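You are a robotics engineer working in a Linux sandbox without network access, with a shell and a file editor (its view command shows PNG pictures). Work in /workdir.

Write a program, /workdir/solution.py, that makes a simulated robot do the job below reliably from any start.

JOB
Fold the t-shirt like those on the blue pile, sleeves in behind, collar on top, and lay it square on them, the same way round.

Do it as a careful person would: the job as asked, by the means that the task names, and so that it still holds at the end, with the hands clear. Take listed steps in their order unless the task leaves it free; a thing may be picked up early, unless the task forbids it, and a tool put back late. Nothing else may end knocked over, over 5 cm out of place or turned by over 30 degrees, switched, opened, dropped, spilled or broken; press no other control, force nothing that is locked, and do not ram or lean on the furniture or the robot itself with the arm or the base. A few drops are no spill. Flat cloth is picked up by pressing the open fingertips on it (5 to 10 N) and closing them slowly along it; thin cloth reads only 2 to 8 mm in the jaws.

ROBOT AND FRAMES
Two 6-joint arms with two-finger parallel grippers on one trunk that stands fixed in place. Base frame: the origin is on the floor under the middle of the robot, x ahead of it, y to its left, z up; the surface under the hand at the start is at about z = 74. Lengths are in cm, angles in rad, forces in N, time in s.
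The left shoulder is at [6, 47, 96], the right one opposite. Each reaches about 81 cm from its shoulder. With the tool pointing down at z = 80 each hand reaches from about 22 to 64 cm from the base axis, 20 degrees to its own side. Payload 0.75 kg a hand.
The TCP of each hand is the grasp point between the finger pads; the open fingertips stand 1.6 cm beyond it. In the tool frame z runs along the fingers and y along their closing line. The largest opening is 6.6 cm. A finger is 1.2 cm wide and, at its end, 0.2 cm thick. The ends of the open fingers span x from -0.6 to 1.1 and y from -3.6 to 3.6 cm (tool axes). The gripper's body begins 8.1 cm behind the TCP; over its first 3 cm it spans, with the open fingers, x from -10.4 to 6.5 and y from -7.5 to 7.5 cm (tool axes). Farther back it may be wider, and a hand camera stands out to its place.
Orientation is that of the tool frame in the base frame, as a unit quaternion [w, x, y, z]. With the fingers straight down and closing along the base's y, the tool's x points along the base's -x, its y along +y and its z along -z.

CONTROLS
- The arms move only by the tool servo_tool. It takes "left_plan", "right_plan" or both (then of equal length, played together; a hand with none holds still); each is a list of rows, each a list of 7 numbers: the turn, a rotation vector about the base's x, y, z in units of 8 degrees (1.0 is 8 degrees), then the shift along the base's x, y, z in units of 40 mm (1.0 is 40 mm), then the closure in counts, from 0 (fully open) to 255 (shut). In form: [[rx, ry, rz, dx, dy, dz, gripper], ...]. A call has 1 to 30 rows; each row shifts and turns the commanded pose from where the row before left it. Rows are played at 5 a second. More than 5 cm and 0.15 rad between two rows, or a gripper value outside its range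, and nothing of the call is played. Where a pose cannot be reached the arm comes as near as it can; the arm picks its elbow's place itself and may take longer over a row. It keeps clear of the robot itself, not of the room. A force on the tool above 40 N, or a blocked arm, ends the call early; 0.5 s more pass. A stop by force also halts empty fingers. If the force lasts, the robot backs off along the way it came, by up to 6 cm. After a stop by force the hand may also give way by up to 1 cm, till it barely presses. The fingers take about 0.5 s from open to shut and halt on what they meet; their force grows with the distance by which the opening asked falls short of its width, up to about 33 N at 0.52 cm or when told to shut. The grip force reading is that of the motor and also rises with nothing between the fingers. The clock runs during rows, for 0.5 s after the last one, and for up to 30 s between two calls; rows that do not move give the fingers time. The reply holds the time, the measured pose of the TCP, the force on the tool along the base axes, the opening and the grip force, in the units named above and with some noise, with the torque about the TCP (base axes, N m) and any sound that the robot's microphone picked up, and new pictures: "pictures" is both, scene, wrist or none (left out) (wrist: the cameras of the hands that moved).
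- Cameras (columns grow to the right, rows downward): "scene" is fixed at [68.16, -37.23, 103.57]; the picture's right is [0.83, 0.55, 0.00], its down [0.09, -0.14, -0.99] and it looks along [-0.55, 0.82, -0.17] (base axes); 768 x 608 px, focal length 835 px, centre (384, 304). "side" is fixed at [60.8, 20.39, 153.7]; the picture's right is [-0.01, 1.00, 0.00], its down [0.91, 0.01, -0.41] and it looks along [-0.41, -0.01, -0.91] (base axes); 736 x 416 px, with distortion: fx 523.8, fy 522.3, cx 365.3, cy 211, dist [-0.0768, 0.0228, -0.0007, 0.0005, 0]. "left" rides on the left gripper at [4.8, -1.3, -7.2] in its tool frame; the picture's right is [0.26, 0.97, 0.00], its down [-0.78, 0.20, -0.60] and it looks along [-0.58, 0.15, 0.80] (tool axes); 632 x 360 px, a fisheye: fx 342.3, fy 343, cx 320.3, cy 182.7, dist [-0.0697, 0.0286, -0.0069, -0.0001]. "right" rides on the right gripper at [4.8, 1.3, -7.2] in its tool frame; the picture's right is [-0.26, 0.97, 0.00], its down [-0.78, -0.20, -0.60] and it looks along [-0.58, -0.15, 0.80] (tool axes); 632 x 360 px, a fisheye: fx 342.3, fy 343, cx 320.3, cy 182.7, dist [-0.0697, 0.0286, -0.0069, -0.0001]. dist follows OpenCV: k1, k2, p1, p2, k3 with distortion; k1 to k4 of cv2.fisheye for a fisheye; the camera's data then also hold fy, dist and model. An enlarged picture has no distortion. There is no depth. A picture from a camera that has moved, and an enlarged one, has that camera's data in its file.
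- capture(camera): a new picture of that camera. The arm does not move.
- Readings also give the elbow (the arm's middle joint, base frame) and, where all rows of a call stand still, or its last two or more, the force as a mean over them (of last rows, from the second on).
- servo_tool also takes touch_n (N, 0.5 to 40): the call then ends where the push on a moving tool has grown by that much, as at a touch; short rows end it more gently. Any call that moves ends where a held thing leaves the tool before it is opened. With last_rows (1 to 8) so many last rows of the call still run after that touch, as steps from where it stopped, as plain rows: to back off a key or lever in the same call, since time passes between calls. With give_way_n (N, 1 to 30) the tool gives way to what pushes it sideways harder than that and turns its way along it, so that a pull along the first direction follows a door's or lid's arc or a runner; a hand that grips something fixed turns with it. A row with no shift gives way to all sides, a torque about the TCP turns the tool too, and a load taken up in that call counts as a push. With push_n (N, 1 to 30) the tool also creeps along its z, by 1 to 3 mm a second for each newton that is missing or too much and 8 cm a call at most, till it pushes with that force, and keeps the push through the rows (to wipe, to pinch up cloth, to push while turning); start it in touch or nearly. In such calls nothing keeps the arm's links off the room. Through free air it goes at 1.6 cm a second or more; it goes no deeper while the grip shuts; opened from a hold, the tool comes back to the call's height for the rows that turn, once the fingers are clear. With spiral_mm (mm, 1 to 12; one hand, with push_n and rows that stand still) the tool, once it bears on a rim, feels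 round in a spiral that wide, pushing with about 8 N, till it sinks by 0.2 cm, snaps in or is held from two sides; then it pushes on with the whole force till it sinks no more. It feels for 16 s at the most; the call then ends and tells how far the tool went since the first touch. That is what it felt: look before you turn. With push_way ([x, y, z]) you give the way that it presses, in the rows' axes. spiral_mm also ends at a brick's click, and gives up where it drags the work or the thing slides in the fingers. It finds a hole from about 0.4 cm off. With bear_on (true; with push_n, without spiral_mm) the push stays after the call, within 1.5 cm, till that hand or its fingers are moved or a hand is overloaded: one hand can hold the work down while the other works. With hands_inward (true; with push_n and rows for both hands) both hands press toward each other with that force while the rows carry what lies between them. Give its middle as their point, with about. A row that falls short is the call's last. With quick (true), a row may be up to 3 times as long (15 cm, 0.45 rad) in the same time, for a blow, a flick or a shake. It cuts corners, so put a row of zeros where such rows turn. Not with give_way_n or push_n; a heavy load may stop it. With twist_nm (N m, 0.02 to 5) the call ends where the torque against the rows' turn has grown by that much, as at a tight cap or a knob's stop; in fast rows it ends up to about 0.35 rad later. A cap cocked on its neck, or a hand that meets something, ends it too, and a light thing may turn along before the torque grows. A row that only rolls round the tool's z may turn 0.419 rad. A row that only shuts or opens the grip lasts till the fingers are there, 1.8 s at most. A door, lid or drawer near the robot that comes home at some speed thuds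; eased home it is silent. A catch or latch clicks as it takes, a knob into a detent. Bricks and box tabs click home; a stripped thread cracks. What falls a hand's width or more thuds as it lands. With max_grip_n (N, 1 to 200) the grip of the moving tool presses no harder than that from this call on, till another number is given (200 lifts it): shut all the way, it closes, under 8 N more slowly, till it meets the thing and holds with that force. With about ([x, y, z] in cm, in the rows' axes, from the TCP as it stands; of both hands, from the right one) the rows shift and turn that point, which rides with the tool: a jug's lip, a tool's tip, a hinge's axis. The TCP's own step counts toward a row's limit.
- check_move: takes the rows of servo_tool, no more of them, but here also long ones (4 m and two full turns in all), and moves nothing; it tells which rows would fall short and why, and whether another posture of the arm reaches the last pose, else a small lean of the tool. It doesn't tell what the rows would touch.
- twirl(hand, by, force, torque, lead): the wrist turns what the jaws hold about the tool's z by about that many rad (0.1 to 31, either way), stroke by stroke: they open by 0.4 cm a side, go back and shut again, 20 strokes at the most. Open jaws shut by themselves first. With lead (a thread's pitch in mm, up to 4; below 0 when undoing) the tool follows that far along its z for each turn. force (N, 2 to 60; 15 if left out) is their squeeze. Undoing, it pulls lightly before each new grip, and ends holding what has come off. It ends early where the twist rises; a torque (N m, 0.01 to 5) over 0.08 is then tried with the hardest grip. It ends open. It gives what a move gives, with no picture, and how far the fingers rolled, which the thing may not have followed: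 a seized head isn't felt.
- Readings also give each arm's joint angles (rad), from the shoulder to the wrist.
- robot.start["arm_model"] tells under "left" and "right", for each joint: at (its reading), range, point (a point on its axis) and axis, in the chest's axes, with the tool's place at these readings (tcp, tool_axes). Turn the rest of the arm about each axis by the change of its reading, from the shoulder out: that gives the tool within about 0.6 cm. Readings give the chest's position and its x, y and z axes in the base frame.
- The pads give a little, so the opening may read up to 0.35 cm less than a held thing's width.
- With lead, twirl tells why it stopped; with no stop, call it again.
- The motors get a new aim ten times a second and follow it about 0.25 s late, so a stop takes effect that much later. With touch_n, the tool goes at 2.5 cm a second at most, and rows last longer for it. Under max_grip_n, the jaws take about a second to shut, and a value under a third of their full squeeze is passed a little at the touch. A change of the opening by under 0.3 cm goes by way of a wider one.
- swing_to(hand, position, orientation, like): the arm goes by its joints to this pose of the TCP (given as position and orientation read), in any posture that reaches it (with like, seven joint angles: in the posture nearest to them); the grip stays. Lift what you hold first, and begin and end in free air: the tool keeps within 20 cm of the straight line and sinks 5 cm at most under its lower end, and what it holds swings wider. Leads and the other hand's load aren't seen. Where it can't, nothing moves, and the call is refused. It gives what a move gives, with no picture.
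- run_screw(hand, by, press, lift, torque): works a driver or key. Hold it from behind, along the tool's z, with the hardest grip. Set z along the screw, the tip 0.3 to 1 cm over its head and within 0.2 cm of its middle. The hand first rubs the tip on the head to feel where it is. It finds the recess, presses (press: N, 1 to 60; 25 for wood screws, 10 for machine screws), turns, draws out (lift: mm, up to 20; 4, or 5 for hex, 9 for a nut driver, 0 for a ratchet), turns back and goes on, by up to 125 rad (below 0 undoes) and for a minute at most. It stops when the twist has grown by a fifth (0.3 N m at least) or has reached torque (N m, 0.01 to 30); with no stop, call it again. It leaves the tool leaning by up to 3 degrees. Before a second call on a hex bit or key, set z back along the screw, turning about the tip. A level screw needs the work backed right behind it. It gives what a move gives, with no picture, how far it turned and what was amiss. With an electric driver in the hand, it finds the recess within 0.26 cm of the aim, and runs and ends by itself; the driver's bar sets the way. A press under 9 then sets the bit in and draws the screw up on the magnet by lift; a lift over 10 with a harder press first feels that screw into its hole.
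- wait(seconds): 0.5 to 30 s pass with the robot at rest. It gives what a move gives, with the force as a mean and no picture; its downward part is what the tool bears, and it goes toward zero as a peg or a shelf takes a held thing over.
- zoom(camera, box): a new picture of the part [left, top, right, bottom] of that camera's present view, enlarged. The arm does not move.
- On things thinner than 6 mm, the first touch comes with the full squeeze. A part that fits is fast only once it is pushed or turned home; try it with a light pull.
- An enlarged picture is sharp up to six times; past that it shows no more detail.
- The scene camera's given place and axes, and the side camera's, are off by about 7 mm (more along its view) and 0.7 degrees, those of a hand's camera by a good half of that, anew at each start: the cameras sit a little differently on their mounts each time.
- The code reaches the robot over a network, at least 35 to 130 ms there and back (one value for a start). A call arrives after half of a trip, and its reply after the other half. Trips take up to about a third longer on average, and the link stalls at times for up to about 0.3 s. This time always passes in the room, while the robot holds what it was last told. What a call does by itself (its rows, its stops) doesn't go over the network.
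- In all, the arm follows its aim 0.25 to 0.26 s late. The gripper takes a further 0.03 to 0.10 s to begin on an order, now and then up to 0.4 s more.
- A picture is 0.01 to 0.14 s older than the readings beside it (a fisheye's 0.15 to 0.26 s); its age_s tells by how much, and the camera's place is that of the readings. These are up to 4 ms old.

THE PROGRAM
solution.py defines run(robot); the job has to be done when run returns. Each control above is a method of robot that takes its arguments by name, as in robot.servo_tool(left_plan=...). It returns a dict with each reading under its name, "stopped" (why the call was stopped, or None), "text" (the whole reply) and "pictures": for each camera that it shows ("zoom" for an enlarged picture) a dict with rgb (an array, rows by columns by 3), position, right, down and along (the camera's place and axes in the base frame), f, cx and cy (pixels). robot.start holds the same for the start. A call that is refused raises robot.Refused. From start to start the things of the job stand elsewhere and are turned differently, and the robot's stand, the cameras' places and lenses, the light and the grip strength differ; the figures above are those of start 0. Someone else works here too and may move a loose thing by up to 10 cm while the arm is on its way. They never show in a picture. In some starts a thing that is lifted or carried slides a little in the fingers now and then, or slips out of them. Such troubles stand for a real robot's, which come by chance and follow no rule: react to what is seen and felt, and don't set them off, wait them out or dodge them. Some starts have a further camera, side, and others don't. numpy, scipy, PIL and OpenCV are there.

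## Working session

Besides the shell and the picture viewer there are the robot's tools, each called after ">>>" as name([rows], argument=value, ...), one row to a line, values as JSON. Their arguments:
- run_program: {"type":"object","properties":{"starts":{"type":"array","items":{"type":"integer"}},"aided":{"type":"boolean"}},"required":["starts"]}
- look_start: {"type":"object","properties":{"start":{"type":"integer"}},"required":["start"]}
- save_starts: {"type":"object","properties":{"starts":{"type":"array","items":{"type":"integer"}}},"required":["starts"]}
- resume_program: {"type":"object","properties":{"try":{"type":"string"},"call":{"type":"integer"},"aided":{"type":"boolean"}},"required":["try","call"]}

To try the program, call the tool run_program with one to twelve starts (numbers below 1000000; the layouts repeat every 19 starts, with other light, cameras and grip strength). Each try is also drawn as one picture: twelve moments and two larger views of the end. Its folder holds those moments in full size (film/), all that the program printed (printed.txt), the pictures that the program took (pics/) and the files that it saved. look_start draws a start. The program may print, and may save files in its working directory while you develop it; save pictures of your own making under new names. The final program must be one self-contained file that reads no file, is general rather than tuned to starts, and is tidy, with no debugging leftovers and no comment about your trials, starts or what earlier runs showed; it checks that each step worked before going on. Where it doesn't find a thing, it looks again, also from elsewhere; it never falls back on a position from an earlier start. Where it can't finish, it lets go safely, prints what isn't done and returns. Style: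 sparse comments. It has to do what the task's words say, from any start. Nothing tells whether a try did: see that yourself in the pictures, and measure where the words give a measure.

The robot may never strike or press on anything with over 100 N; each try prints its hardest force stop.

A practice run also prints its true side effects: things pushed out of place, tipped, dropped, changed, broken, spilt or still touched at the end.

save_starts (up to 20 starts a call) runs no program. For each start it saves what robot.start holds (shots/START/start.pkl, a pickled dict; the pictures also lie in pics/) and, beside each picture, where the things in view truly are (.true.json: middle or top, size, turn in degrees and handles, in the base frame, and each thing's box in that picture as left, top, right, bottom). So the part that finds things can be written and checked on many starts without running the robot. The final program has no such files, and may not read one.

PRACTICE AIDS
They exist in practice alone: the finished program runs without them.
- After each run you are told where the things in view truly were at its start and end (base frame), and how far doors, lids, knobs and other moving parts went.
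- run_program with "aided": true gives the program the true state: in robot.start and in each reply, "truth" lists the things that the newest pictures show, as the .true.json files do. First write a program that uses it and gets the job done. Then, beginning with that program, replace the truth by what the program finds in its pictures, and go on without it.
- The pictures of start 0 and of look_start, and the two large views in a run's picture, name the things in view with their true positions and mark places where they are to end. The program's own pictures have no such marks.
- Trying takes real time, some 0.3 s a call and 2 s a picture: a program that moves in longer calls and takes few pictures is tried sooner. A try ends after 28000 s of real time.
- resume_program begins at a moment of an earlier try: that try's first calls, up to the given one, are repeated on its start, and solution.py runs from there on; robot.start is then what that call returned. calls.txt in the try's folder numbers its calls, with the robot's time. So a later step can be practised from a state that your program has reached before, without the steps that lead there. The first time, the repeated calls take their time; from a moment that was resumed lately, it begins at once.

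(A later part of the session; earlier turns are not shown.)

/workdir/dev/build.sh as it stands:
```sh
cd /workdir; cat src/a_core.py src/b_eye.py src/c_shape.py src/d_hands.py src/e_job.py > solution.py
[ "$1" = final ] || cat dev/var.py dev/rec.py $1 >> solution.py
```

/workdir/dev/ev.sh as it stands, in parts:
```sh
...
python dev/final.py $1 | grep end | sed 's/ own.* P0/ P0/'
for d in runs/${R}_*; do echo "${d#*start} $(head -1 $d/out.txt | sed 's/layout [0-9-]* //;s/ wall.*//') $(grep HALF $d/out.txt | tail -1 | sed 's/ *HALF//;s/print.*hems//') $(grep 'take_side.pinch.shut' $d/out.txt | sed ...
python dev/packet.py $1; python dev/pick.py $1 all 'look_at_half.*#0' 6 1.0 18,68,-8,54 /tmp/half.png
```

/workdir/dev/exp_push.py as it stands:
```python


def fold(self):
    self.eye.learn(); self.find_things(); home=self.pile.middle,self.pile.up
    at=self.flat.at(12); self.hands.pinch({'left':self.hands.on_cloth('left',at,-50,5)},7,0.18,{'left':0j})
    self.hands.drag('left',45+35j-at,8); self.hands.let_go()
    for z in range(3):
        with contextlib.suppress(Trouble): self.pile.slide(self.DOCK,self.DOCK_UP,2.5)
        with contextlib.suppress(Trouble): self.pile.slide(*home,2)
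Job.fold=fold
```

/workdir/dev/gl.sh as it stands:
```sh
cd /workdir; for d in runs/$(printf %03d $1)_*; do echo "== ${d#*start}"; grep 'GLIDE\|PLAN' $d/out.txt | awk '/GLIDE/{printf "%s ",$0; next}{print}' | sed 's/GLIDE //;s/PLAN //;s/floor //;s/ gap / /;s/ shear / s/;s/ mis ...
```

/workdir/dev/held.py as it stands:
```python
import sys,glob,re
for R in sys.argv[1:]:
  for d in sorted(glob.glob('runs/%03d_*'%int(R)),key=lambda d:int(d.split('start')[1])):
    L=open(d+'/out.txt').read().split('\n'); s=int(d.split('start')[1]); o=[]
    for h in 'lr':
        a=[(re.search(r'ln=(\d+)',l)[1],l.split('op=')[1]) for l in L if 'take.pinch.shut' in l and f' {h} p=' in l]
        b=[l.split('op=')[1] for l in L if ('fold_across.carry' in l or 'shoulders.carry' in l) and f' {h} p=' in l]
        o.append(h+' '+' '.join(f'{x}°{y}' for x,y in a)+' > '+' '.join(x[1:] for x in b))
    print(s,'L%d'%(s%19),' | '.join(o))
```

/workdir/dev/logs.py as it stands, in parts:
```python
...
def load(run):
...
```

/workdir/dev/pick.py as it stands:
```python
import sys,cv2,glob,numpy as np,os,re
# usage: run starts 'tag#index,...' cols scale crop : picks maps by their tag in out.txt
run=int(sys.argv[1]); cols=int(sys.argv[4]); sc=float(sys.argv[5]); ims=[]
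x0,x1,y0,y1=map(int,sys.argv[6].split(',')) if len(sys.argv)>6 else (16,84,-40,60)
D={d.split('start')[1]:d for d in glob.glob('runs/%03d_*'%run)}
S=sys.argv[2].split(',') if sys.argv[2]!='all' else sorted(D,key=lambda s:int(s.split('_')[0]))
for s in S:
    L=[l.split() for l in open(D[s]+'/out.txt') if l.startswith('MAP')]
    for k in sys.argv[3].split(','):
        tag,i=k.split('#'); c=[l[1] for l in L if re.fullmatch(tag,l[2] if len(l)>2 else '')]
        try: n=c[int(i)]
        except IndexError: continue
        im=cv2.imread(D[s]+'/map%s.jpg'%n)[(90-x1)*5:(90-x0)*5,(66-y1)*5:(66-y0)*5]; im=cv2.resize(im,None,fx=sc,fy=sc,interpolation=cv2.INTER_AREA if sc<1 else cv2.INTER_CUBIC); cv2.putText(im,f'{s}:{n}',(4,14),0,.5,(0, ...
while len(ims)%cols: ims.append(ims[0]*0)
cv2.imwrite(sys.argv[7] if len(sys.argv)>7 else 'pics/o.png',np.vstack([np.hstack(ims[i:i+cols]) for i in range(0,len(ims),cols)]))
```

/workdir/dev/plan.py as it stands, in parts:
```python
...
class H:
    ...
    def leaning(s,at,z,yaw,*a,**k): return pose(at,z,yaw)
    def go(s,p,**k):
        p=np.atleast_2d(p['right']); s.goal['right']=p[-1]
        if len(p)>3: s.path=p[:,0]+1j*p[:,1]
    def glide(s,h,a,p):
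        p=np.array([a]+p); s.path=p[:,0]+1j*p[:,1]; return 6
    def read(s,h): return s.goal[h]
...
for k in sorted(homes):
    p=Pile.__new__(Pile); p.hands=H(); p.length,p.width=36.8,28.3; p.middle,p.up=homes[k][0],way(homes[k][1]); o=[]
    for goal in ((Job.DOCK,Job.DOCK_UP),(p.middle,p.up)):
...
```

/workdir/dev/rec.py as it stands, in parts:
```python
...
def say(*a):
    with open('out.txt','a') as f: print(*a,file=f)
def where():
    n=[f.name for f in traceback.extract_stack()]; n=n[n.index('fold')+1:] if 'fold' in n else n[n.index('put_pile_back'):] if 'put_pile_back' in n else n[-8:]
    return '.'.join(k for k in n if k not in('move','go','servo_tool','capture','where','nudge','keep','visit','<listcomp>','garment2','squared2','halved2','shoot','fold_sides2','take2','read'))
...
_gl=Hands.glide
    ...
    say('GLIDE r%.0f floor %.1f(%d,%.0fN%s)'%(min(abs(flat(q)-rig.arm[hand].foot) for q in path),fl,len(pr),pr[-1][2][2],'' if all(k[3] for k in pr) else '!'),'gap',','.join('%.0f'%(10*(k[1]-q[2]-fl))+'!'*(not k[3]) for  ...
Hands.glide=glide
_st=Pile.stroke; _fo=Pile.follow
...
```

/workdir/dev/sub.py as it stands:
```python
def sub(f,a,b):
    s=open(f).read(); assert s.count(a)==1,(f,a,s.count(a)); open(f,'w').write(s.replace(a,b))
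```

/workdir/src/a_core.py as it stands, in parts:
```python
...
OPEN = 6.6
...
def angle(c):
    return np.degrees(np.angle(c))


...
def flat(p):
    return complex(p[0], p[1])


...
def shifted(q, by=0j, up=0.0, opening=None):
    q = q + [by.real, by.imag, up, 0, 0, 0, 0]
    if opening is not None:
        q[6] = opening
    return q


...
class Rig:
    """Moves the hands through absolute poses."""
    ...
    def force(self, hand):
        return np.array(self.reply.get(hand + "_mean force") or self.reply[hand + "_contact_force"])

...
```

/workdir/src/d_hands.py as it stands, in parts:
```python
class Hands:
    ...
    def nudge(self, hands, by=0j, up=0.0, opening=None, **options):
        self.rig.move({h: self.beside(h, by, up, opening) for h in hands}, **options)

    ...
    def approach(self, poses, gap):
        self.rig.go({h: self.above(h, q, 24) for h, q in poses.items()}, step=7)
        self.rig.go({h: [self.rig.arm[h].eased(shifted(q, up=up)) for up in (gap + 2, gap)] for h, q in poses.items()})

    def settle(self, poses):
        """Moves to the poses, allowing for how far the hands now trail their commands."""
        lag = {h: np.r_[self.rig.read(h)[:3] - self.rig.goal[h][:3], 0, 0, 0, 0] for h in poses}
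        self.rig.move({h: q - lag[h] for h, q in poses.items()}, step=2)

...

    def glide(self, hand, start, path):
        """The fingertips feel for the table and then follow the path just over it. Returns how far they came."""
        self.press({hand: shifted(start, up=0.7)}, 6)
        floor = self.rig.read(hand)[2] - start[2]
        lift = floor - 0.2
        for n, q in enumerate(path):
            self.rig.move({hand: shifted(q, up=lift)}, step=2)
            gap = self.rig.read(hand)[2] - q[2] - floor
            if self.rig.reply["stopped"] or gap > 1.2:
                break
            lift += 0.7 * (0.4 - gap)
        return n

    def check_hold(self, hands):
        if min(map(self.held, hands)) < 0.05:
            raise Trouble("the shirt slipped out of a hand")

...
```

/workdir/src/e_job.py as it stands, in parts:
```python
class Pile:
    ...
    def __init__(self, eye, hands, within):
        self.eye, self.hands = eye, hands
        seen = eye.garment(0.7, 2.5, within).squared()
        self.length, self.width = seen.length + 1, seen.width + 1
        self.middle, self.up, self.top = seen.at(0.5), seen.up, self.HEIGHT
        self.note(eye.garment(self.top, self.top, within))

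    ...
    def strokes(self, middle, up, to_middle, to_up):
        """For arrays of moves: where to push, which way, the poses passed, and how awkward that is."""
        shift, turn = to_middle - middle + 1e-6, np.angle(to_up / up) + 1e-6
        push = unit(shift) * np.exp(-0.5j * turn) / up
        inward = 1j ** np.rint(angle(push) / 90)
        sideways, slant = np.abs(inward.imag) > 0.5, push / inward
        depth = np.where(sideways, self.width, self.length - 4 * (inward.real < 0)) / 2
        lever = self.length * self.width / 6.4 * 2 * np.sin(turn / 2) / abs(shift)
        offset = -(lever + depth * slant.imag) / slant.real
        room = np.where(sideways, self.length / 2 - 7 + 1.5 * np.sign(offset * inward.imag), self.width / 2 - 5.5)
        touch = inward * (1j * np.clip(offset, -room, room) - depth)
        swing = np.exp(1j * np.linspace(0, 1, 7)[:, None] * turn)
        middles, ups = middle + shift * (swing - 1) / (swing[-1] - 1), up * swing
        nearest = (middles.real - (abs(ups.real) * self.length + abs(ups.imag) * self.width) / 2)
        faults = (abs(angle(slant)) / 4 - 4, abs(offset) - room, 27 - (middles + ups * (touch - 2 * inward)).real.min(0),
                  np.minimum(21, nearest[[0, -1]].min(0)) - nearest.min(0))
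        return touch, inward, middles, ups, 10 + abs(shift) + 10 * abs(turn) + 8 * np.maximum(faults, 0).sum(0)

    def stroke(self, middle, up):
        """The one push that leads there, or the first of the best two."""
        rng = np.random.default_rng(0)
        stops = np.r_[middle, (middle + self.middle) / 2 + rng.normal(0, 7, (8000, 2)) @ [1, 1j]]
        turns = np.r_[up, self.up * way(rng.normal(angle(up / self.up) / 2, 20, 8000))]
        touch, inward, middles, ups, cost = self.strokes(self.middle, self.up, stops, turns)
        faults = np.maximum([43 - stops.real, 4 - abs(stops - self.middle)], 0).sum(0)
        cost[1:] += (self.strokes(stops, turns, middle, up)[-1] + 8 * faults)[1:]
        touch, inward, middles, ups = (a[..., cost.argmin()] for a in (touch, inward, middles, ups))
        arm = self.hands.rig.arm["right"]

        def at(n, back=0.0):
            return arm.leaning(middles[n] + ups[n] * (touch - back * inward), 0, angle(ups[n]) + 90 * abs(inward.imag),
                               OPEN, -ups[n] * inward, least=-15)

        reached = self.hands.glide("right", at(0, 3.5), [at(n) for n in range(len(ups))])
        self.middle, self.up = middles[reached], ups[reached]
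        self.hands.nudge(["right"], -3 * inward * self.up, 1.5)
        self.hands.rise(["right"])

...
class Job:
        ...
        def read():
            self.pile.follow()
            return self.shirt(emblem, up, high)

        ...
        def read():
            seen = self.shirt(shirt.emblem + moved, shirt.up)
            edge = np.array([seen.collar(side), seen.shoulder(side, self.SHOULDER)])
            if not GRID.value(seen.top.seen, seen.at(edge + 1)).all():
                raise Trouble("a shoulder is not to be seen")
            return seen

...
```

```bash
cd /workdir && python - <<'EOF'
import sys; sys.path.insert(0,'dev')
from sub import sub
s=open('src/d_hands.py').read()
a=s.index('    def glide('); b=s.index('    def check_hold(')
s=s[:a]+'''    def feel_table(self, hand, q):
        """By how much the command has to be raised for the fingertips to hover just over the table."""
        self.approach({hand: q}, 3.5)
        self.settle({hand: shifted(q, up=1)})
        idle = self.rig.force(hand)[2]
        for _ in range(8):
            self.nudge([hand], up=-0.25)
            if self.rig.force(hand)[2] > idle + 4:
                break
        return np.clip(self.rig.goal[hand][2] + 0.5 - q[2], -0.7, 0.6)

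    def glide(self, hand, path):
        """Pushes along the table, rising a little on the way outward, where friction would jam the arm."""
        floor, foot = self.feel_table(hand, path[0]), self.rig.arm[hand].foot
        outward = np.maximum(np.diff([abs(flat(q) - foot) for q in path], prepend=np.inf), 0).cumsum()
        path = [shifted(q, up=floor + 0.9 * out / max(outward[-1], 10)) for q, out in zip(path, outward)]
        with contextlib.suppress(Trouble):
            self.rig.go({hand: [shifted(path[0], up=1.5)] + path}, step=2)

'''+s[b:]
open('src/d_hands.py','w').write(s)
sub('src/e_job.py','''        reached = self.hands.glide("right", at(0, 3.5), [at(n) for n in range(len(ups))])
''','''        path = [at(n) for n in range(len(ups))]
        self.hands.glide("right", [at(0, 3.5)] + path)
        reached = np.argmin([abs(flat(q - self.hands.rig.goal["right"])) for q in path])
''')
sub('src/e_job.py','''        arm = self.hands.rig.arm["right"]

        def at(n, back=0.0):
            return arm.leaning(middles[n] + ups[n] * (touch - back * inward), 0, angle(ups[n]) + 90 * abs(inward.imag),
                               OPEN,''','''
        def at(n, back=0.0):
            return self.arm.leaning(middles[n] + ups[n] * (touch - back * inward), 0, angle(ups[n]) + 90 * abs(inward.imag),
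                                    OPEN,''')
sub('src/e_job.py','self.eye, self.hands = eye, hands\n        seen','self.eye, self.hands, self.arm = eye, hands, hands.rig.arm["right"]\n        seen')
sub('src/e_job.py','self.length - 4 * (inward.real < 0)) / 2','self.length) / 2')
sub('src/e_job.py','''        faults = (abs(angle(slant)) / 4 - 4, abs(offset) - room, 27 - (middles + ups * (touch - 2 * inward)).real.min(0),
''','''        tips = middles + ups * (touch - 2 * inward)
        reach = abs(tips - self.arm.foot)
        faults = (abs(angle(slant)) / 4 - 4, abs(offset) - room, 27 - tips.real.min(0), 25 - reach[0], (30 - reach.min(0)) / 8,
''')
sub('dev/plan.py','''    def glide(s,h,a,p):
        p=np.array([a]+p); s.path=p[:,0]+1j*p[:,1]; return 6''','''    def glide(s,h,p):
        p=np.array(p); s.path=p[:,0]+1j*p[:,1]; s.goal[h]=p[-1]''')
sub('dev/plan.py','p.hands=H();','p.hands=p.arm=H();')
s=open('dev/rec.py').read()
a=s.index('def glide('); b=s.index('Hands.glide=glide')
s=s[:a]+'''def glide(self,hand,path):
    rig=self.rig; o=[]; mv=Rig.move
    def move(s,paths,**kw):
        ok=mv(s,paths,**kw); o.append((where(),s.read(hand)[2],s.force(hand),ok,s.goal[hand][2])); return ok
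    Rig.move=move
    try: _gl(self,hand,path)
    finally: Rig.move=mv
    pr=[k for k in o if 'feel' in k[0] and 'approach' not in k[0]]; fl=pr[-1][1]-path[0][2]; r=[abs(flat(q)-rig.arm[hand].foot) for q in path]; k=o[-1]
    say('GLIDE r%.0f-%.0f floor %.1f/%.1f(%.0fN%s)'%(min(r),r[-1],fl,pr[-1][4]+.5-path[0][2],pr[-1][2][2],'' if all(k[3] for k in pr) else '!'),'gap','%.1f'%(k[1]-path[-1][2]-fl)+'!'*(not k[3]),'F%.0f'%np.linalg.norm(k[2]))
'''+s[b:]
open('dev/rec.py','w').write(s)
sub('dev/exp_push.py','self.flat.at(12)','self.flat.at(9)')
EOF
sh dev/build.sh; python dev/plan.py | sed 's/ y-*[0-9]*//g'; sh dev/build.sh dev/dry.py; timeout 550 python dev/fake.py 16_97 | tail; grep GLIDE /tmp/f/out.txt; sh dev/build.sh dev/exp_push.py
```

```text
0 ((46-41.9j), -13.0) 14cm/-37° r30  5cm/-12° r44  |  4cm/19° r35  14cm/30° r40  |
1 ((52.5-41.9j), -11.0) 7cm/-30° r32  12cm/-21° r44  |  12cm/31° r36  7cm/20° r44  |
2 ((50.6-40.5j), 9.0) 13cm/-54° r31  4cm/-17° r44  |  9cm/36° r31  9cm/35° r37  |
3 ((42.6-43.8j), -8.0) 19cm/-45° r28  3cm/-9° r46  |  5cm/9° r45  16cm/45° r35  |
4 ((46.6-41.7j), -1.0) 16cm/-51° r29  3cm/-10° r45  |  5cm/20° r36  13cm/41° r36  |
5 ((44.9-42j), -15.0) 16cm/-33° r30  4cm/-14° r45  |  4cm/19° r35  15cm/28° r40  |
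6 ((53.3-45.5j), -6.0) 7cm/-34° r32  15cm/-22° r43  |  11cm/33° r35  12cm/23° r43  |
7 ((49-45.6j), -12.0) 12cm/-37° r32  10cm/-13° r45  |  8cm/24° r37  14cm/26° r41  |
8 ((44.1-43j), -14.0) 17cm/-30° r31  4cm/-18° r44  |  5cm/7° r47  15cm/41° r37  |
9 ((45.3-43.4j), 20.0) 19cm/-82° r25  |  7cm/21° r38  14cm/61° r29  |
10 ((40.2-42.9j), 0.0) 9cm/-13° r26  11cm/-49° r24  |  5cm/18° r37  17cm/44° r35  |
11 ((46.3-41.8j), 1.0) 16cm/-52° r29  3cm/-11° r43  |  5cm/12° r42  13cm/51° r33  |
12 ((47-46.3j), -1.0) 18cm/-48° r31  5cm/-13° r45  |  4cm/15° r38  18cm/46° r34  |
13 ((45.2-43.3j), -1.0) 18cm/-50° r29  3cm/-11° r44  |  6cm/10° r45  14cm/51° r33  |
14 ((46.8-45.5j), -2.0) 18cm/-47° r31  5cm/-13° r45  |  7cm/11° r45  15cm/49° r33  |
15 ((41.7-46.9j), 6.0) 10cm/-11° r30  13cm/-57° r25  |  5cm/19° r36  20cm/49° r32  |
16 ((51.6-43.5j), 4.0) 13cm/-48° r33  8cm/-18° r44  |  7cm/29° r33  12cm/37° r37  |
17 ((43.5-45.7j), 13.0) 8cm/-12° r31  14cm/-63° r25  |  6cm/19° r38  17cm/56° r31  |
18 ((43.3-40.7j), 2.0) 17cm/-64° r25  |  4cm/7° r46  14cm/57° r32  |
16_97 214.60000000000014 6.782086133956909
GLIDE r31-34 floor -0.5/0.0(5N) gap 0.7 F0
GLIDE r46-46 floor -0.8/-0.3(7N) gap 0.5 F2
GLIDE r32-32 floor -0.5/0.0(5N) gap 0.5 F0
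GLIDE r38-38 floor -0.8/-0.3(7N) gap 0.5 F2
```

>>> run_program(starts=[104,120,124,129,131,132,142,136], aided=true)

```text
start 104: the program ran to its end; ended at 267 s after 187 calls; force stops 0; side effects: none; picture: runs/020_start104/film.png
truly, at the start (base frame, cm): blue work t-shirt middle [47.0, 15.9, 74.7], its own corners (two of the hem, then the upper outer ends) [[48.0, 26.6, 76.7], [31.4, 44.6, 74.2], [40.3, 7.1, 77.1], [58.6, -3.9, 76.2]], the middle of its top edge [42.7, -13.8, 74.2], 68% lying open
truly, at the end (base frame, cm): blue work t-shirt middle [45.9, 30.4, 76.2], its own corners (two of the hem, then the upper outer ends) [[48.6, 35.3, 75.8], [32.2, 48.3, 74.2], [40.4, 35.9, 78.6], [46.9, 23.0, 76.3]], the middle of its top edge [44.1, 23.2, 74.2], 31% lying open; folded blue t-shirt middle [45.9, -44.5, 76.9], turned -74.0 degrees
truly, parts that move: mailer left inner wall turns from 90 (shut) to 0 (open) degrees: -0 at the start, -0 to -0 on the way, -0 at the end; mailer left wall top turns from 90 (shut) to 0 (open) degrees: -0 at the start, -0 to -0 on the way, -0 at the end; mailer left outer wall turns from 90 (shut) to 0 (open) degrees: -0 at the start, -0 to -0 on the way, -0 at the end; mailer left front ear turns from 90 (shut) to 0 (open) degrees: -0 at the start, -0 to -0 on the way, -0 at the end; mailer back wall turns from 90 (shut) to 0 (open) degrees: -0 at the start, -0 to -0 on the way, -0 at the end; mailer lid turns from 90 (shut) to 0 (open) degrees: -0 at the start, -0 to -0 on the way, -0 at the end; mailer left lid wing turns from 90 (shut) to 0 (open) degrees: 0 at the start, 0 to 0 on the way, 0 at the end

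start 120: the program ran to its end; ended at 333 s after 270 calls; force stops 0; side effects: none; picture: runs/020_start120/film.png
truly, at the start (base frame, cm): blue work t-shirt middle [50.5, 10.0, 74.7], its own corners (two of the hem, then the upper outer ends) [[50.5, 20.7, 76.7], [32.2, 37.0, 74.2], [44.7, 0.5, 77.1], [64.0, -8.6, 76.2]], the middle of its top edge [49.1, -20.0, 74.2], 67% lying open
truly, at the end (base frame, cm): blue work t-shirt middle [46.6, 28.4, 76.2], its own corners (two of the hem, then the upper outer ends) [[47.4, 30.2, 76.2], [34.0, 46.4, 74.2], [38.0, 33.9, 77.3], [47.6, 23.1, 76.7]], the middle of its top edge [43.8, 23.1, 75.5], 29% lying open; folded blue t-shirt middle [52.0, -46.3, 76.9], turned -95.0 degrees
truly, parts that move: mailer left inner wall turns from 90 (shut) to 0 (open) degrees: -0 at the start, -0 to -0 on the way, -0 at the end; mailer left wall top turns from 90 (shut) to 0 (open) degrees: -0 at the start, -0 to -0 on the way, -0 at the end; mailer left outer wall turns from 90 (shut) to 0 (open) degrees: -0 at the start, -0 to -0 on the way, -0 at the end; mailer left back ear turns from 90 (shut) to 0 (open) degrees: 0 at the start, 0 to 0 on the way, 0 at the end; mailer left front ear turns from 90 (shut) to 0 (open) degrees: -0 at the start, -0 to -0 on the way, -0 at the end; mailer back wall turns from 90 (shut) to 0 (open) degrees: -0 at the start, -0 to -0 on the way, -0 at the end; mailer left lid wing turns from 90 (shut) to 0 (open) degrees: 0 at the start, 0 to 0 on the way, 0 at the end; mailer lid turns from 90 (shut) to 0 (open) degrees: -0 at the start, -0 to -0 on the way, -0 at the end

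start 124: the program ran to its end; ended at 340 s after 268 calls; force stops 1, the hardest at 40 N; side effects: none; picture: runs/020_start124/film.png
truly, at the start (base frame, cm): blue work t-shirt middle [44.3, 10.7, 74.7], its own corners (two of the hem, then the upper outer ends) [[43.9, 21.4, 76.7], [25.1, 37.2, 74.2], [38.8, 1.1, 77.1], [58.4, -7.3, 76.2]], the middle of its top edge [43.9, -19.3, 74.2], 67% lying open
truly, at the end (base frame, cm): blue work t-shirt middle [44.1, 28.8, 76.2], its own corners (two of the hem, then the upper outer ends) [[44.6, 33.8, 76.7], [25.3, 42.0, 74.2], [41.9, 33.4, 76.1], [46.5, 23.2, 75.9]], the middle of its top edge [44.3, 23.1, 79.3], 29% lying open; folded blue t-shirt middle [40.5, -43.9, 76.9], turned -91.0 degrees
truly, parts that move: mailer left inner wall turns from 90 (shut) to 0 (open) degrees: -0 at the start, -0 to -0 on the way, -0 at the end; mailer left wall top turns from 90 (shut) to 0 (open) degrees: -0 at the start, -0 to -0 on the way, -0 at the end; mailer left outer wall turns from 90 (shut) to 0 (open) degrees: -0 at the start, -0 to -0 on the way, -0 at the end; mailer left front ear turns from 90 (shut) to 0 (open) degrees: -0 at the start, -0 to -0 on the way, -0 at the end; mailer left back ear turns from 90 (shut) to 0 (open) degrees: 0 at the start, 0 to 0 on the way, 0 at the end; mailer left lid wing turns from 90 (shut) to 0 (open) degrees: 0 at the start, 0 to 0 on the way, 0 at the end; mailer back wall turns from 90 (shut) to 0 (open) degrees: -0 at the start, -0 to -0 on the way, -0 at the end; mailer front wall turns from 90 (shut) to 0 (open) degrees: 0 at the start, 0 to 0 on the way, 0 at the end

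start 129: the program ran to its end; ended at 326 s after 262 calls; force stops 0; side effects: none; picture: runs/020_start129/film.png
truly, at the start (base frame, cm): blue work t-shirt middle [47.8, 13.0, 74.7], its own corners (two of the hem, then the upper outer ends) [[46.4, 23.6, 76.7], [25.9, 37.2, 74.2], [43.4, 2.8, 77.1], [63.8, -3.5, 76.2]], the middle of its top edge [50.6, -16.9, 74.2], 67% lying open
truly, at the end (base frame, cm): blue work t-shirt middle [45.6, 27.0, 76.3], its own corners (two of the hem, then the upper outer ends) [[44.9, 29.0, 76.0], [25.6, 38.4, 74.2], [37.6, 32.1, 77.3], [48.2, 22.1, 75.6]], the middle of its top edge [47.9, 22.3, 76.7], 29% lying open
truly, parts that move: mailer left inner wall turns from 90 (shut) to 0 (open) degrees: -0 at the start, -0 to -0 on the way, -0 at the end; mailer left wall top turns from 90 (shut) to 0 (open) degrees: -0 at the start, -0 to -0 on the way, -0 at the end; mailer left outer wall turns from 90 (shut) to 0 (open) degrees: -0 at the start, -0 to -0 on the way, -0 at the end; mailer left front ear turns from 90 (shut) to 0 (open) degrees: -0 at the start, -0 to -0 on the way, -0 at the end; mailer left back ear turns from 90 (shut) to 0 (open) degrees: 0 at the start, 0 to 0 on the way, 0 at the end; mailer left lid wing turns from 90 (shut) to 0 (open) degrees: 0 at the start, 0 to 0 on the way, 0 at the end; mailer back wall turns from 90 (shut) to 0 (open) degrees: -0 at the start, -0 to -0 on the way, -0 at the end; mailer front wall turns from 90 (shut) to 0 (open) degrees: 0 at the start, 0 to 0 on the way, 0 at the end

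start 131: the program ran to its end; ended at 376 s after 286 calls; force stops 1, the hardest at 40 N; side effects: none; picture: runs/020_start131/film.png
truly, at the start (base frame, cm): blue work t-shirt middle [47.7, 14.4, 74.7], its own corners (two of the hem, then the upper outer ends) [[49.4, 25.0, 76.7], [33.9, 44.1, 74.2], [40.4, 6.0, 77.1], [58.1, -6.0, 76.2]], the middle of its top edge [41.5, -15.0, 74.2], 67% lying open
truly, at the end (base frame, cm): blue work t-shirt middle [46.0, 27.1, 76.2], its own corners (two of the hem, then the upper outer ends) [[48.9, 29.0, 74.9], [34.1, 45.3, 74.2], [40.4, 32.5, 75.9], [46.3, 21.6, 77.0]], the middle of its top edge [44.2, 23.5, 74.5], 31% lying open
truly, parts that move: mailer left inner wall turns from 90 (shut) to 0 (open) degrees: -0 at the start, -0 to -0 on the way, -0 at the end; mailer left wall top turns from 90 (shut) to 0 (open) degrees: -0 at the start, -0 to -0 on the way, -0 at the end; mailer left outer wall turns from 90 (shut) to 0 (open) degrees: -0 at the start, -0 to -0 on the way, -0 at the end; mailer left back ear turns from 90 (shut) to 0 (open) degrees: 0 at the start, 0 to 0 on the way, 0 at the end; mailer left front ear turns from 90 (shut) to 0 (open) degrees: -0 at the start, -0 to -0 on the way, -0 at the end; mailer left lid wing turns from 90 (shut) to 0 (open) degrees: 0 at the start, 0 to 0 on the way, 0 at the end; mailer back wall turns from 90 (shut) to 0 (open) degrees: -0 at the start, -0 to -0 on the way, -0 at the end; mailer lid turns from 90 (shut) to 0 (open) degrees: -0 at the start, -0 to -0 on the way, -0 at the end

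start 132: the program ran to its end; ended at 312 s after 249 calls; force stops 1, the hardest at 40 N; side effects: none; picture: runs/020_start132/film.png
truly, at the start (base frame, cm): blue work t-shirt middle [47.7, 16.0, 74.7], its own corners (two of the hem, then the upper outer ends) [[47.0, 26.7, 76.7], [27.5, 41.7, 74.2], [42.6, 6.2, 77.1], [62.6, -1.5, 76.2]], the middle of its top edge [48.5, -14.0, 74.2], 67% lying open; folded blue t-shirt middle [43.3, -40.7, 76.9], turned -88.0 degrees
truly, at the end (base frame, cm): blue work t-shirt middle [46.1, 29.4, 76.2], its own corners (two of the hem, then the upper outer ends) [[46.1, 31.8, 75.6], [27.2, 43.3, 74.2], [38.4, 34.9, 77.4], [50.2, 23.4, 76.2]], the middle of its top edge [44.2, 23.4, 77.8], 31% lying open
truly, parts that move: mailer left inner wall turns from 90 (shut) to 0 (open) degrees: -0 at the start, -0 to -0 on the way, -0 at the end; mailer left wall top turns from 90 (shut) to 0 (open) degrees: -0 at the start, -0 to -0 on the way, -0 at the end; mailer left outer wall turns from 90 (shut) to 0 (open) degrees: -0 at the start, -0 to -0 on the way, -0 at the end; mailer left front ear turns from 90 (shut) to 0 (open) degrees: -0 at the start, -0 to -0 on the way, -0 at the end; mailer left back ear turns from 90 (shut) to 0 (open) degrees: 0 at the start, 0 to 0 on the way, 0 at the end; mailer left lid wing turns from 90 (shut) to 0 (open) degrees: 0 at the start, 0 to 0 on the way, 0 at the end; mailer back wall turns from 90 (shut) to 0 (open) degrees: -0 at the start, -0 to -0 on the way, -0 at the end; mailer front wall turns from 90 (shut) to 0 (open) degrees: 0 at the start, 0 to 0 on the way, 0 at the end

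start 142: the program ran to its end; ended at 354 s after 255 calls; force stops 1, the hardest at 40 N; side effects: none; picture: runs/020_start142/film.png
truly, at the start (base frame, cm): blue work t-shirt middle [47.0, 15.9, 74.7], its own corners (two of the hem, then the upper outer ends) [[48.0, 26.6, 76.7], [31.4, 44.6, 74.2], [40.3, 7.1, 77.1], [58.6, -3.9, 76.2]], the middle of its top edge [42.7, -13.8, 74.2], 68% lying open
truly, at the end (base frame, cm): blue work t-shirt middle [45.6, 28.0, 76.1], its own corners (two of the hem, then the upper outer ends) [[48.4, 31.5, 75.2], [31.3, 44.9, 74.2], [37.8, 35.1, 76.7], [48.2, 21.9, 78.9]], the middle of its top edge [44.9, 24.6, 76.9], 31% lying open; folded blue t-shirt middle [45.4, -44.0, 76.9], turned -73.0 degrees
truly, parts that move: mailer left inner wall turns from 90 (shut) to 0 (open) degrees: -0 at the start, -0 to -0 on the way, -0 at the end; mailer left wall top turns from 90 (shut) to 0 (open) degrees: -0 at the start, -0 to -0 on the way, -0 at the end; mailer left outer wall turns from 90 (shut) to 0 (open) degrees: -0 at the start, -0 to -0 on the way, -0 at the end; mailer left front ear turns from 90 (shut) to 0 (open) degrees: -0 at the start, -0 to -0 on the way, -0 at the end; mailer back wall turns from 90 (shut) to 0 (open) degrees: -0 at the start, -0 to -0 on the way, -0 at the end; mailer lid turns from 90 (shut) to 0 (open) degrees: -0 at the start, -0 to -0 on the way, -0 at the end; mailer left lid wing turns from 90 (shut) to 0 (open) degrees: 0 at the start, 0 to 0 on the way, 0 at the end; mailer tuck flap turns from 90 (shut) to 0 (open) degrees: -0 at the start, -0 to -0 on the way, -0 at the end

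start 136: the program ran to its end; ended at 416 s after 346 calls; force stops 2, the hardest at 40 N; side effects: none; picture: runs/020_start136/film.png
truly, at the start (base frame, cm): blue work t-shirt middle [51.9, 12.0, 74.7], its own corners (two of the hem, then the upper outer ends) [[50.5, 22.6, 76.7], [30.2, 36.4, 74.2], [47.4, 1.9, 77.1], [67.8, -4.5, 76.2]], the middle of its top edge [54.6, -17.9, 74.2], 67% lying open
truly, at the end (base frame, cm): blue work t-shirt middle [47.2, 29.4, 76.3], its own corners (two of the hem, then the upper outer ends) [[49.3, 34.3, 75.7], [30.4, 45.1, 74.2], [39.3, 36.7, 78.6], [49.1, 22.8, 76.0]], the middle of its top edge [45.9, 23.6, 76.2], 31% lying open; folded blue t-shirt middle [42.5, -42.9, 76.9], turned -100.0 degrees
truly, parts that move: mailer left inner wall turns from 90 (shut) to 0 (open) degrees: -0 at the start, -0 to -0 on the way, -0 at the end; mailer left wall top turns from 90 (shut) to 0 (open) degrees: -0 at the start, -0 to -0 on the way, -0 at the end; mailer left outer wall turns from 90 (shut) to 0 (open) degrees: -0 at the start, -0 to -0 on the way, -0 at the end; mailer left back ear turns from 90 (shut) to 0 (open) degrees: 0 at the start, 0 to 0 on the way, 0 at the end; mailer left front ear turns from 90 (shut) to 0 (open) degrees: -0 at the start, -0 to -0 on the way, -0 at the end; mailer left lid wing turns from 90 (shut) to 0 (open) degrees: 0 at the start, 0 to 0 on the way, 0 at the end; mailer back wall turns from 90 (shut) to 0 (open) degrees: -0 at the start, -0 to -0 on the way, -0 at the end
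```

```bash
cd /workdir; sh dev/gl.sh 20 '^r2[0-7]\|!'; grep -c GLIDE runs/020*/out.txt | sed 's/.*start//;s/.out.txt//' | tr '\n' ' '; for d in runs/020*; do echo; grep -o 'shear.*' $d/out.txt | sed 's/shear//' | tr -d '\n'; done
```

```text
== 104
r25-34 0.8/0.6(6N) 1.4 F5 19/-82 (-2.9-1.2j) 1 s2.6/-10
r26-33 0.8/0.3(8N) 1.0 F11 20/-78 (-3.5-1.6j) -1 s0.9/-5
r26-33 0.8/0.5(10N) 1.1 F12 20/-78 (-3.3-1.7j) -1 s1.0/-6
== 120
r25-34 -0.1/-0.8(20N) 0.9 F5 6/2 (-1+0.6j) -1 s1.3/-1
== 124
r27-27 -0.1/-0.6(9N) 0.0 F5 8/-10 (-0.4+0.5j) 1 s1.1/3
r24-35 -0.1/-0.7(11N) 0.9 F5 12/-52 (-0.8-1.4j) 2 s1.5/1
r24-35 -0.1/-0.5(7N) 1.2 F6 14/-58 (-1.5-1.3j) 1 s1.7/0
r24-35 -0.1/-0.7(16N) 0.0! F1 2/-9 (0.7-0.7j) -5 s1.5/1
r24-35 -0.1/-0.4(9N) 1.2 F7 10/-41 (-1.3-1.3j) 2 s2.1/-1
== 129
r25-35 -0.0/-0.8(16N) 1.0 F5 14/-58 (-1-1.5j) 2 s1.5/2
r26-35 -0.0/-0.8(10N) 1.0 F7 15/-62 (-1.5-1.6j) 2 s1.4/1
r27-34 -0.0/-0.6(7N) 1.0 F4 21/-59 (-0.8-0.7j) 1 s2.1/1
== 131
r25-35 0.0/-0.6(12N) 0.9 F5 22/-75 (-1.3-1.8j) 1 s1.5/1
r27-27 0.1/-0.2(7N) 0.3 F5 21/74 (1-0.1j) 2 s0.5/3
r26-35 0.1/-0.6(13N) 0.0! F2 5/-19 (0.2-0.8j) -2 s0.6/1
r26-35 0.1/-0.5(12N) 0.9 F4 9/-37 (-1.3-2.1j) 1 s1.3/0
r27-27 0.0/0.3(8N) 1.1 F10 20/74 (2.2-0.1j) -5 s1.3/0
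r27-34 0.1/-0.2(6N) 1.1 F7 18/-60 (-2.9-2.1j) -2 s1.7/-1
== 132
r25-34 0.4/-0.2(13N) 0.9 F9 17/-63 (-2.2-1.8j) 2 s1.5/2
r25-34 0.4/-0.1(11N) 1.0 F12 18/-63 (-3.3-2.1j) 1 s1.3/0
r26-34 0.4/0.1(10N) 0.9 F11 17/-63 (-3.4-1.6j) -1 s1.1/0
r33-33 0.2/0.1(7N!) 0.0 F7 15/55 (1.2-0.1j) 1 s1.0/2
== 136
r28-35 -0.2/-0.6(9N) 0.0! F1 7/-15 (2.7-0.9j) -5 s0.3/2
r26-34 -0.1/-0.4(5N) 1.0 F5 9/-32 (-1.6-2j) -1 s1.4/1
r30-31 -0.2/-0.7(12N) 0.1! F1 0/0 (1.2+2.2j) -4 s0.5/3
== 142
r25-34 0.6/0.4(7N) 0.7! F2 16/-68 (-2.8-1.7j) 4 s1.0/2
r26-26 0.6/1.4(8N) 0.4 F5 19/78 (3.2-2.7j) 1 s0.1/3
r26-34 0.6/0.2(11N) 0.9 F9 20/-80 (-4.3-2.6j) 1 s1.5/0
r26-34 0.6/0.5(9N) 0.9 F11 21/-80 (-4.8-2.6j) -1 s1.1/-2
104:12 120:15 124:14 129:14 131:15 132:14 136:17 142:17 
 2.6/-10 2.5/-10 2.1/-8 0.4/-3 0.9/-5 0.9/-6 0.7/-3 0.4/-2 1.0/-6 1.0/-7 0.8/-6 0.4/-3
 0.7/2 1.4/0 0.4/2 1.1/2 0.3/0 1.2/-1 1.3/-1 0.8/-1 1.3/-1 0.2/2 1.1/2 0.3/1 1.3/-1 0.1/1 1.2/1
 1.1/3 1.5/1 0.9/4 0.4/4 0.9/1 1.7/0 1.4/3 0.6/3 1.3/1 1.5/1 2.1/-1 2.0/1 1.2/1 1.2/1
 1.3/3 1.5/2 0.4/4 1.0/3 0.5/1 1.4/1 2.8/8 2.7/11 2.1/1 1.4/-2 1.1/-2 1.2/-1 0.7/-1 0.6/0
 1.5/1 0.5/3 0.5/0 0.6/1 1.3/0 1.3/0 0.8/-1 1.0/-1 0.8/-1 0.7/-1 1.7/-1 1.4/-1 0.9/0 1.2/0 0.2/1
 1.5/2 1.5/1 0.9/3 0.8/4 0.3/2 1.3/0 1.3/0 0.9/3 0.8/3 0.4/0 1.1/0 0.9/-1 0.8/0 1.0/2
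 0.3/2 1.4/1 1.9/2 0.5/4 0.5/3 0.7/2 0.8/2 1.3/0 1.0/-1 0.9/-1 0.7/0 0.9/-1 0.9/-1 1.2/-1 0.8/-2 0.9/0 0.9/-1
 1.0/2 1.3/1 1.4/1 0.1/3 0.5/4 0.8/1 1.5/0 1.7/-2 1.0/-1 0.0/1 1.1/-2 1.1/-3 0.7/-2 0.3/0 0.3/-1 0.2/-1 0.8/-1
```

```bash
cd /workdir && cat dev/final.py | head -30; cat > dev/stat.py <<'EOF'
import subprocess,sys,re,numpy as np
np.set_printoptions(precision=1,suppress=True,linewidth=200)
for R in sys.argv[1:]:
    L=[l for l in subprocess.getoutput('python dev/final.py '+R).split('\n') if ' end ' in l]
    A=np.array([[float(x) for p in re.findall(r'\(([-\d.]+),([-\d.]+)\)',l.split('own')[0]) for x in p] for l in L]); A=A[np.abs(A).max(1)<25]
    print(R,len(A),A.mean(0),'sd',A.std(0))
EOF
python dev/stat.py 14 15 16 17; python - <<'EOF'
import json,glob
for f in sorted(glob.glob('/workdir/shots/*/pics/*.true.json'))[:40]:
    j=json.load(open(f)); j=j if isinstance(j,list) else j.get('things',j)
    t=[t for t in j if 'folded blue' in t['name']]
    if t: print(t[0]); print([t for t in j if 'work' in t['name']]); break
EOF
```

```text
import sys,glob,re,ast,numpy as np
def parse(l): return {k:ast.literal_eval(v) for k,v in re.findall(r'(\w+)=(\S+)',l)}
def c(p): return complex(p[0],p[1])
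def f(z): return '(%.1f,%.1f)'%(z.real,z.imag)
for run in sys.argv[1:]:
  for d in sorted(glob.glob('runs/%03d_*'%int(run)),key=lambda d:int(d.split('start')[1].split('_')[0])):
    L=open(d+'/out.txt').read().split('\n'); S={}; first={}; laid=None; flag=0
    for l in L:
        if re.match(r'    (T|P0|P1) ',l): k=l.split()[0]; S[k]=parse(l); first.setdefault(k,S[k])
        if 'fold_sides.rise' in l: flag=1
        if flag==1 and l.startswith('MAP'): laid=dict(S); flag=2
    if not laid: continue
    for name,s in(('laid',laid),(' end',S)):
        P=s['P1']; up=np.exp(1j*np.radians(P['yaw']+90)); o=lambda p:(c(p)-c(P['centre']))/up; T=s['T']
        cs=sorted(map(o,T['corners']),key=lambda z:np.angle(z)%6.283)
        print(d.split('start')[1].rjust(4),name,*map(f,cs),'neck',f(o(T['neck'])),'z%.1f'%(T['neck'][2]-77.9),'top %.1f'%(T['top_z']-77.9),'own',*[f(o(p)) for p in T['own_corners']],
          *(['P%d %.1f/%d'%(i,abs(c(s['P%d'%i]['centre'])-c(first['P%d'%i]['centre'])),s['P%d'%i]['yaw']-first['P%d'%i]['yaw']) for i in(0,1)] if name==' end' else []))
14 8 [ 14.3  14.2 -17.2  14.2 -18.2 -13.8  14.8 -13.5  15.6   0.2] sd [1.2 0.9 1.1 0.8 1.4 0.8 0.8 0.6 0.6 0.7]
15 12 [ 14.7  14.8 -17.4  13.7 -18.2 -14.4  14.7 -14.1  15.9  -0.1] sd [0.6 0.9 1.1 0.9 1.1 1.  1.3 0.9 0.8 1. ]
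16 9 [ 14.4  14.3 -17.4  13.5 -18.2 -13.   15.4 -13.1  16.   -0.4] sd [0.7 0.8 0.8 0.7 0.8 1.3 0.6 0.8 0.4 0.7]
17 10 [ 14.1  14.6 -17.4  13.8 -17.8 -14.5  15.7 -13.3  16.   -0. ] sd [0.9 1.  0.7 1.1 1.  1.  1.3 1.2 0.9 0.8]
{'name': 'folded blue t-shirt', 'centre': [43.5, -45.7, 76.9], 'size': [28.6, 37.2, 2.0], 'yaw': -77.0, 'tilt': 0, 'foot_top_z': [76.0, 77.9], 'box': [-43, 24, 2, 130]}
[{'name': 'blue work t-shirt', 'centre': [47.7, 14.4, 74.7], 'corners': [[71.9, 22.5, 76.9], [34.5, 45.7, 75.4], [27.5, -10.3, 75.3], [64.0, -14.2, 74.6]], 'top_z': 77.8, 'own_corners': [[49.4, 25.0, 76.7], [33.9, 44.1, 74.2], [40.4, 6.0, 77.1], [58.1, -6.0, 76.2]], 'lies_open': 0.67, 'neck': [41.5, -15.0, 74.2], 'box': [3, -115, 489, 243]}]
```

```bash
cd /workdir && python dev/held.py 17; grep -h 'shoulders.drag' runs/017_start1{15,16,17,20,22,29,30,32}/out.txt | cut -c1-110; grep -H 'TOP' runs/017*/out.txt | sed 's/.*start//;s/.out.txt//' | tr '\n' ' '; python dev/pick.py 17 all 'look_at_half.*#0' 6 0.8 18,68,-8,54 /tmp/half.png
```

```text
114 L0 l 13°0.31 > .31 .31 .31 .31 | r 35°0.34 > .34 .34 .31 .31
115 L1 l 22°0.24 > .22 .22 .22 .22 | r 30°0.29 > .29 .29 .29 .29
116 L2 l 16°0.7 > .34 .33 .33 .33 | r 29°0.29 > .26 .26 .26 .27
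117 L3 l 30°0.22 > .22 .22 .22 .22 | r 30°0.31 > .31 .29 .29 .27
119 L5 l 31°0.36 > .36 .33 .32 .32 | r 26°0.37 > .35 .34 .33 .32
120 L6 l 21°0.33 > .33 .3 .3 .33 | r 28°0.3 > .27 .27 .24 .27
122 L8 l 20°0.31 > .31 .31 .31 .31 | r 27°0.53 > .25 .28 .25 .25
123 L9 l 20°0.22 > .22 .22 .22 .22 | r 28°0.31 > .29 .27 .27 .27
127 L13 l 26°0.34 > .34 .34 .34 .34 | r 46°0.25 > .25 .25 .25 .25
129 L15 l 22°0.34 > .34 .31 .31 .31 | r 29°0.28 > .25 .25 .25 .28
130 L16 l 14°0.62 > .34 .34 .34 .34 | r 28°0.26 > .25 .24 .23 .24
132 L18 l 3°0.46 > .21 .19 .19 .21 | r 29°0.32 > .32 .32 .29 .29
54 take_shoulders.drag t=55/265 l p=[ 24.5 -12.4   4.3] yaw=80 ln=11 err=[-0.   1.  -2.4] F=[ 0. -0. -4.] op=0
54 take_shoulders.drag t=59/282 l p=[ 24.1 -12.1   3.8] yaw=84 ln=9 err=[-0.2  0.9 -2.5] F=[ 2. -2. -3.] op=0.
50 take_shoulders.drag t=51/327 l p=[ 24.2 -14.4   3.5] yaw=83 ln=15 err=[-0.3  0.9 -2.8] F=[ 0. -0. -3.] op=0
56 take_shoulders.drag t=57/363 l p=[ 24.2 -14.4   3.8] yaw=64 ln=15 err=[-0.3  0.8 -2.3] F=[ 1. -6. -3.] op=0
50 take_shoulders.drag t=58/331 l p=[ 24.4 -11.7   3.5] yaw=77 ln=8 err=[-0.1  1.2 -2.6] F=[ 0. -1. -4.] op=0.
50 take_shoulders.drag t=51/236 l p=[ 24.4 -14.1   3.9] yaw=92 ln=13 err=[-0.1  0.7 -2.3] F=[ 2. -8. -4.] op=0
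52 take_shoulders.drag t=60/284 l p=[ 24.6 -11.8   3.6] yaw=77 ln=8 err=[-0.1  1.  -2.4] F=[ 0.  0. -3.] op=0.
52 take_shoulders.drag t=53/210 l p=[ 24.4 -11.5   3.9] yaw=74 ln=7 err=[-0.1  1.1 -2.4] F=[ 2. -7. -3.] op=0.
114:   STOP stopped in row 11 (right hand): the force on the tool passed its limit at 40 N (the readings are from after the stop); the commanded pose is now the measured one [] 114:TOP 3.8 114:TOP 3.7 115:TOP 5.3 115:TOP 4.5 116:   STOP stopped in row 22 (right hand): the force on the tool passed its limit at 40 N (the readings are from after the stop); the commanded pose is now the measured one [] 116:TOP 5.5 116:TOP 3.9 117:   STOP stopped in row 8 (right hand): the force on the tool passed its limit at 40 N (the readings are from after the stop); the commanded pose is now the measured one [] 117:   STOP stopped in row 9 (right hand): the force on the tool passed its limit at 40 N (the readings are from after the stop); the commanded pose is now the measured one [] 117:   STOP stopped in row 1 (right hand): the force on the tool passed its limit at 40 N (the readings are from after the stop); the commanded pose is now the measured one [] 117:TOP 5.1 117:TOP 3.8 119:   STOP stopped in row 16 (right hand): the force on the tool passed its limit at 40 N (the readings are from after the stop); the commanded pose is now the measured one [] 120:TOP 4.2 120:TOP 3.5 122:   STOP stopped in row 14 (right hand): the force on the tool passed its limit at 40 N (the readings are from after the stop); the commanded pose is now the measured one [] 122:   STOP stopped in row 10 (right hand): the force on the tool passed its limit at 40 N (the readings are from after the stop); the commanded pose is now the measured one [] 122:TOP 4.6 122:TOP 3.5 123:TOP 5.9 123:TOP 3.9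 127:   STOP stopped in row 18 (right hand): the force on the tool passed its limit at 40 N (the readings are from after the stop); the commanded pose is now the measured one [] 127:   STOP stopped in row 8 (right hand): the force on the tool passed its limit at 40 N (the readings are from after the stop); the commanded pose is now the measured one [] 127:TOP 5.3 127:TOP 4.3 129:   STOP stopped in row 13 (right hand): the force on the tool passed its limit at 40 N (the readings are from after the stop); the commanded pose is now the measured one [] 129:   STOP stopped in row 9 (right hand): the force on the tool passed its limit at 40 N (the readings are from after the stop); the commanded pose is now the measured one [] 129:   STOP stopped in row 1 (right hand): the force on the tool passed its limit at 40 N (the readings are from after the stop); the commanded pose is now the measured one [] 129:   STOP stopped in row 10 (right hand): the force on the tool passed its limit at 40 N (the readings are from after the stop); the commanded pose is now the measured one [] 129:   STOP stopped in row 11 (right hand): the force on the tool passed its limit at 40 N (the readings are from after the stop); the commanded pose is now the measured one [] 130:   STOP stopped in row 22 (right hand): the force on the tool passed its limit at 40 N (the readings are from after the stop); the commanded pose is now the measured one [] 130:TOP 5.5 130:TOP 3.8 132:   STOP stopped in row 21 (right hand): the force on the tool passed its limit at 40 N (the readings are from after the stop); the commanded pose is now the measured one [] 132:TOP 6.0 132:TOP 4.7 
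```

View /tmp/half.png

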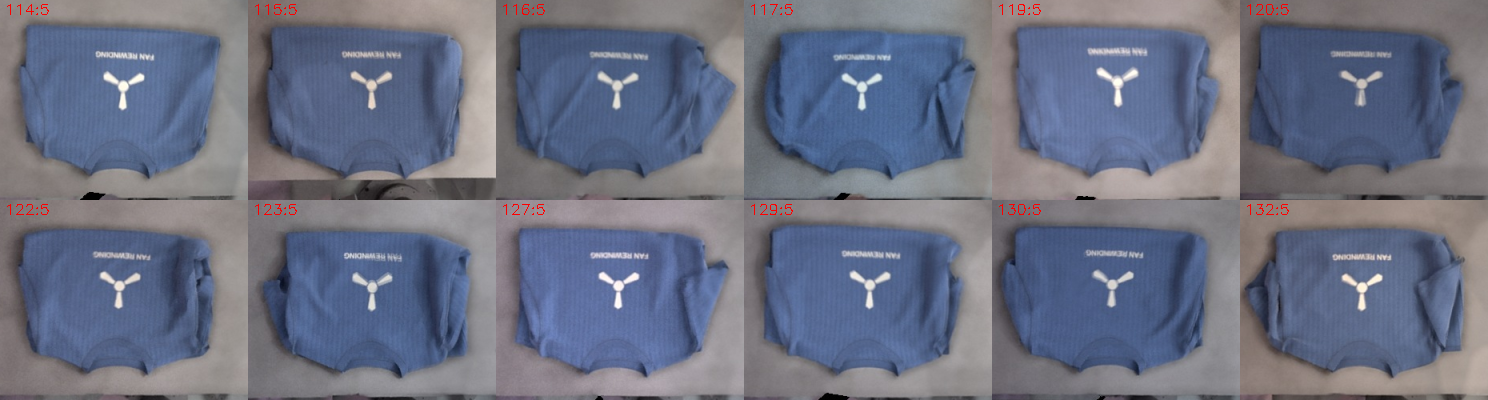

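```bash
cd /workdir && for d in runs/01[56]_*; do echo "${d#*start} $(grep HALF $d/out.txt | tail -1 | sed 's/ *HALF below//;s/skew//;s/print.*hems//;s/ *\([+-][0-9.]*\) *j/\1/g')"; done | tr -s ' ' | paste - - -; grep -h 'fold_across.carry' runs/017_start119/out.txt | cut -c1-120
```

```text
76 14.0 -2.1 [16.3+22.2 15.9-21.7]	78 13.0 -4.3 [17.1+20.7 16.3-23.4]	80 12.9 -3.3 [11.1+24. 17.2-19.9]
81 13.4 -4.1 [17.6+20.9 16.-22.2]	82 13.9 5.1 [ 9.1+14.7 16.3-19.1]	84 12.2 2.2 [11.9+15.1 12.5-16.3]
85 14.5 -2.3 [12.7+23.9 15.3-21.8]	86 13.8 3.6 [10.6+10.5 17.2-17.9]	87 13.6 -2.4 [17.5+20.2 14.2-23.6]
88 14.3 0.7 [11.8+19.2 13.8-19. ]	91 14.2 -1.1 [14.1+23. 15.4-20.9]	92 14.6 3.3 [14.1+22.9 15.3-20.4]
100 13.2 -2.2 [13.4+19.8 15.5-25.6]	102 12.8 -0.2 [15.4+20. 16.1-20.1]	104 13.9 0.5 [14.2+24.1 16.7-21.7]
108 14.2 -2.5 [16.4+21.1 15.7-23.3]	109 12.6 2.8 [15.6+24.2 19.9-20.5]	112 12.6 -2.5 [17.1+21.1 16.9-25.2]
113 13.3 -1.3 [12.1+18.2 17.8-20.6]	95 13.6 -3.6 [15.9+21.1 14.5-26.6]	96 14.1 -5.2 [16.6+19.3 12.-26.9]
97 	98 13.9 1.4 [15.+23.5 15.-21.5]	99 12.6 -0.2 [13.5+22.9 16.9-19.3]
68 fold_across.carry t=69/529 l p=[ 30.4 -11.3  16.7] yaw=82 ln=17 err=[-0.1  0.4 -2.5] F=[ 1. -0. -2.] op=0.36
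68 fold_across.carry t=69/529 r p=[64.2 -9.3 15.4] yaw=76 ln=33 err=[-0.5 -0.3 -2.8] F=[ 0.  0. -3.] op=0.35
72 fold_across.carry t=78/636 l p=[23.3 42.7 64.7] yaw=-3 ln=43 err=[-0.  -0.   0.1] F=[-1.  0. -7.] op=0.33
72 fold_across.carry t=78/636 r p=[24.3  6.4 64.2] yaw=2 ln=78 err=[ 0.2  1.6 -1.6] F=[ 0.  2. -2.] op=0.34
75 fold_across.carry t=83/693 l p=[61.6 42.2 29.7] yaw=0 ln=16 err=[-0.1 -0.4 -0.4] F=[-9. -0. -5.] op=0.32
75 fold_across.carry t=83/693 r p=[61.4  5.1 29.5] yaw=4 ln=64 err=[-0.3  0.3 -0.7] F=[-8. -8. -2.] op=0.33
78 fold_across.carry t=87/738 l p=[31.8 42.6  2.1] yaw=5 ln=3 err=[ 0.1 -0.   0.6] F=[ 1. -0.  2.] op=0.32
78 fold_across.carry t=87/738 r p=[31.4  4.8  1.8] yaw=3 ln=4 err=[ 0.  -0.2  0.9] F=[1. 2. 2.] op=0.32
```

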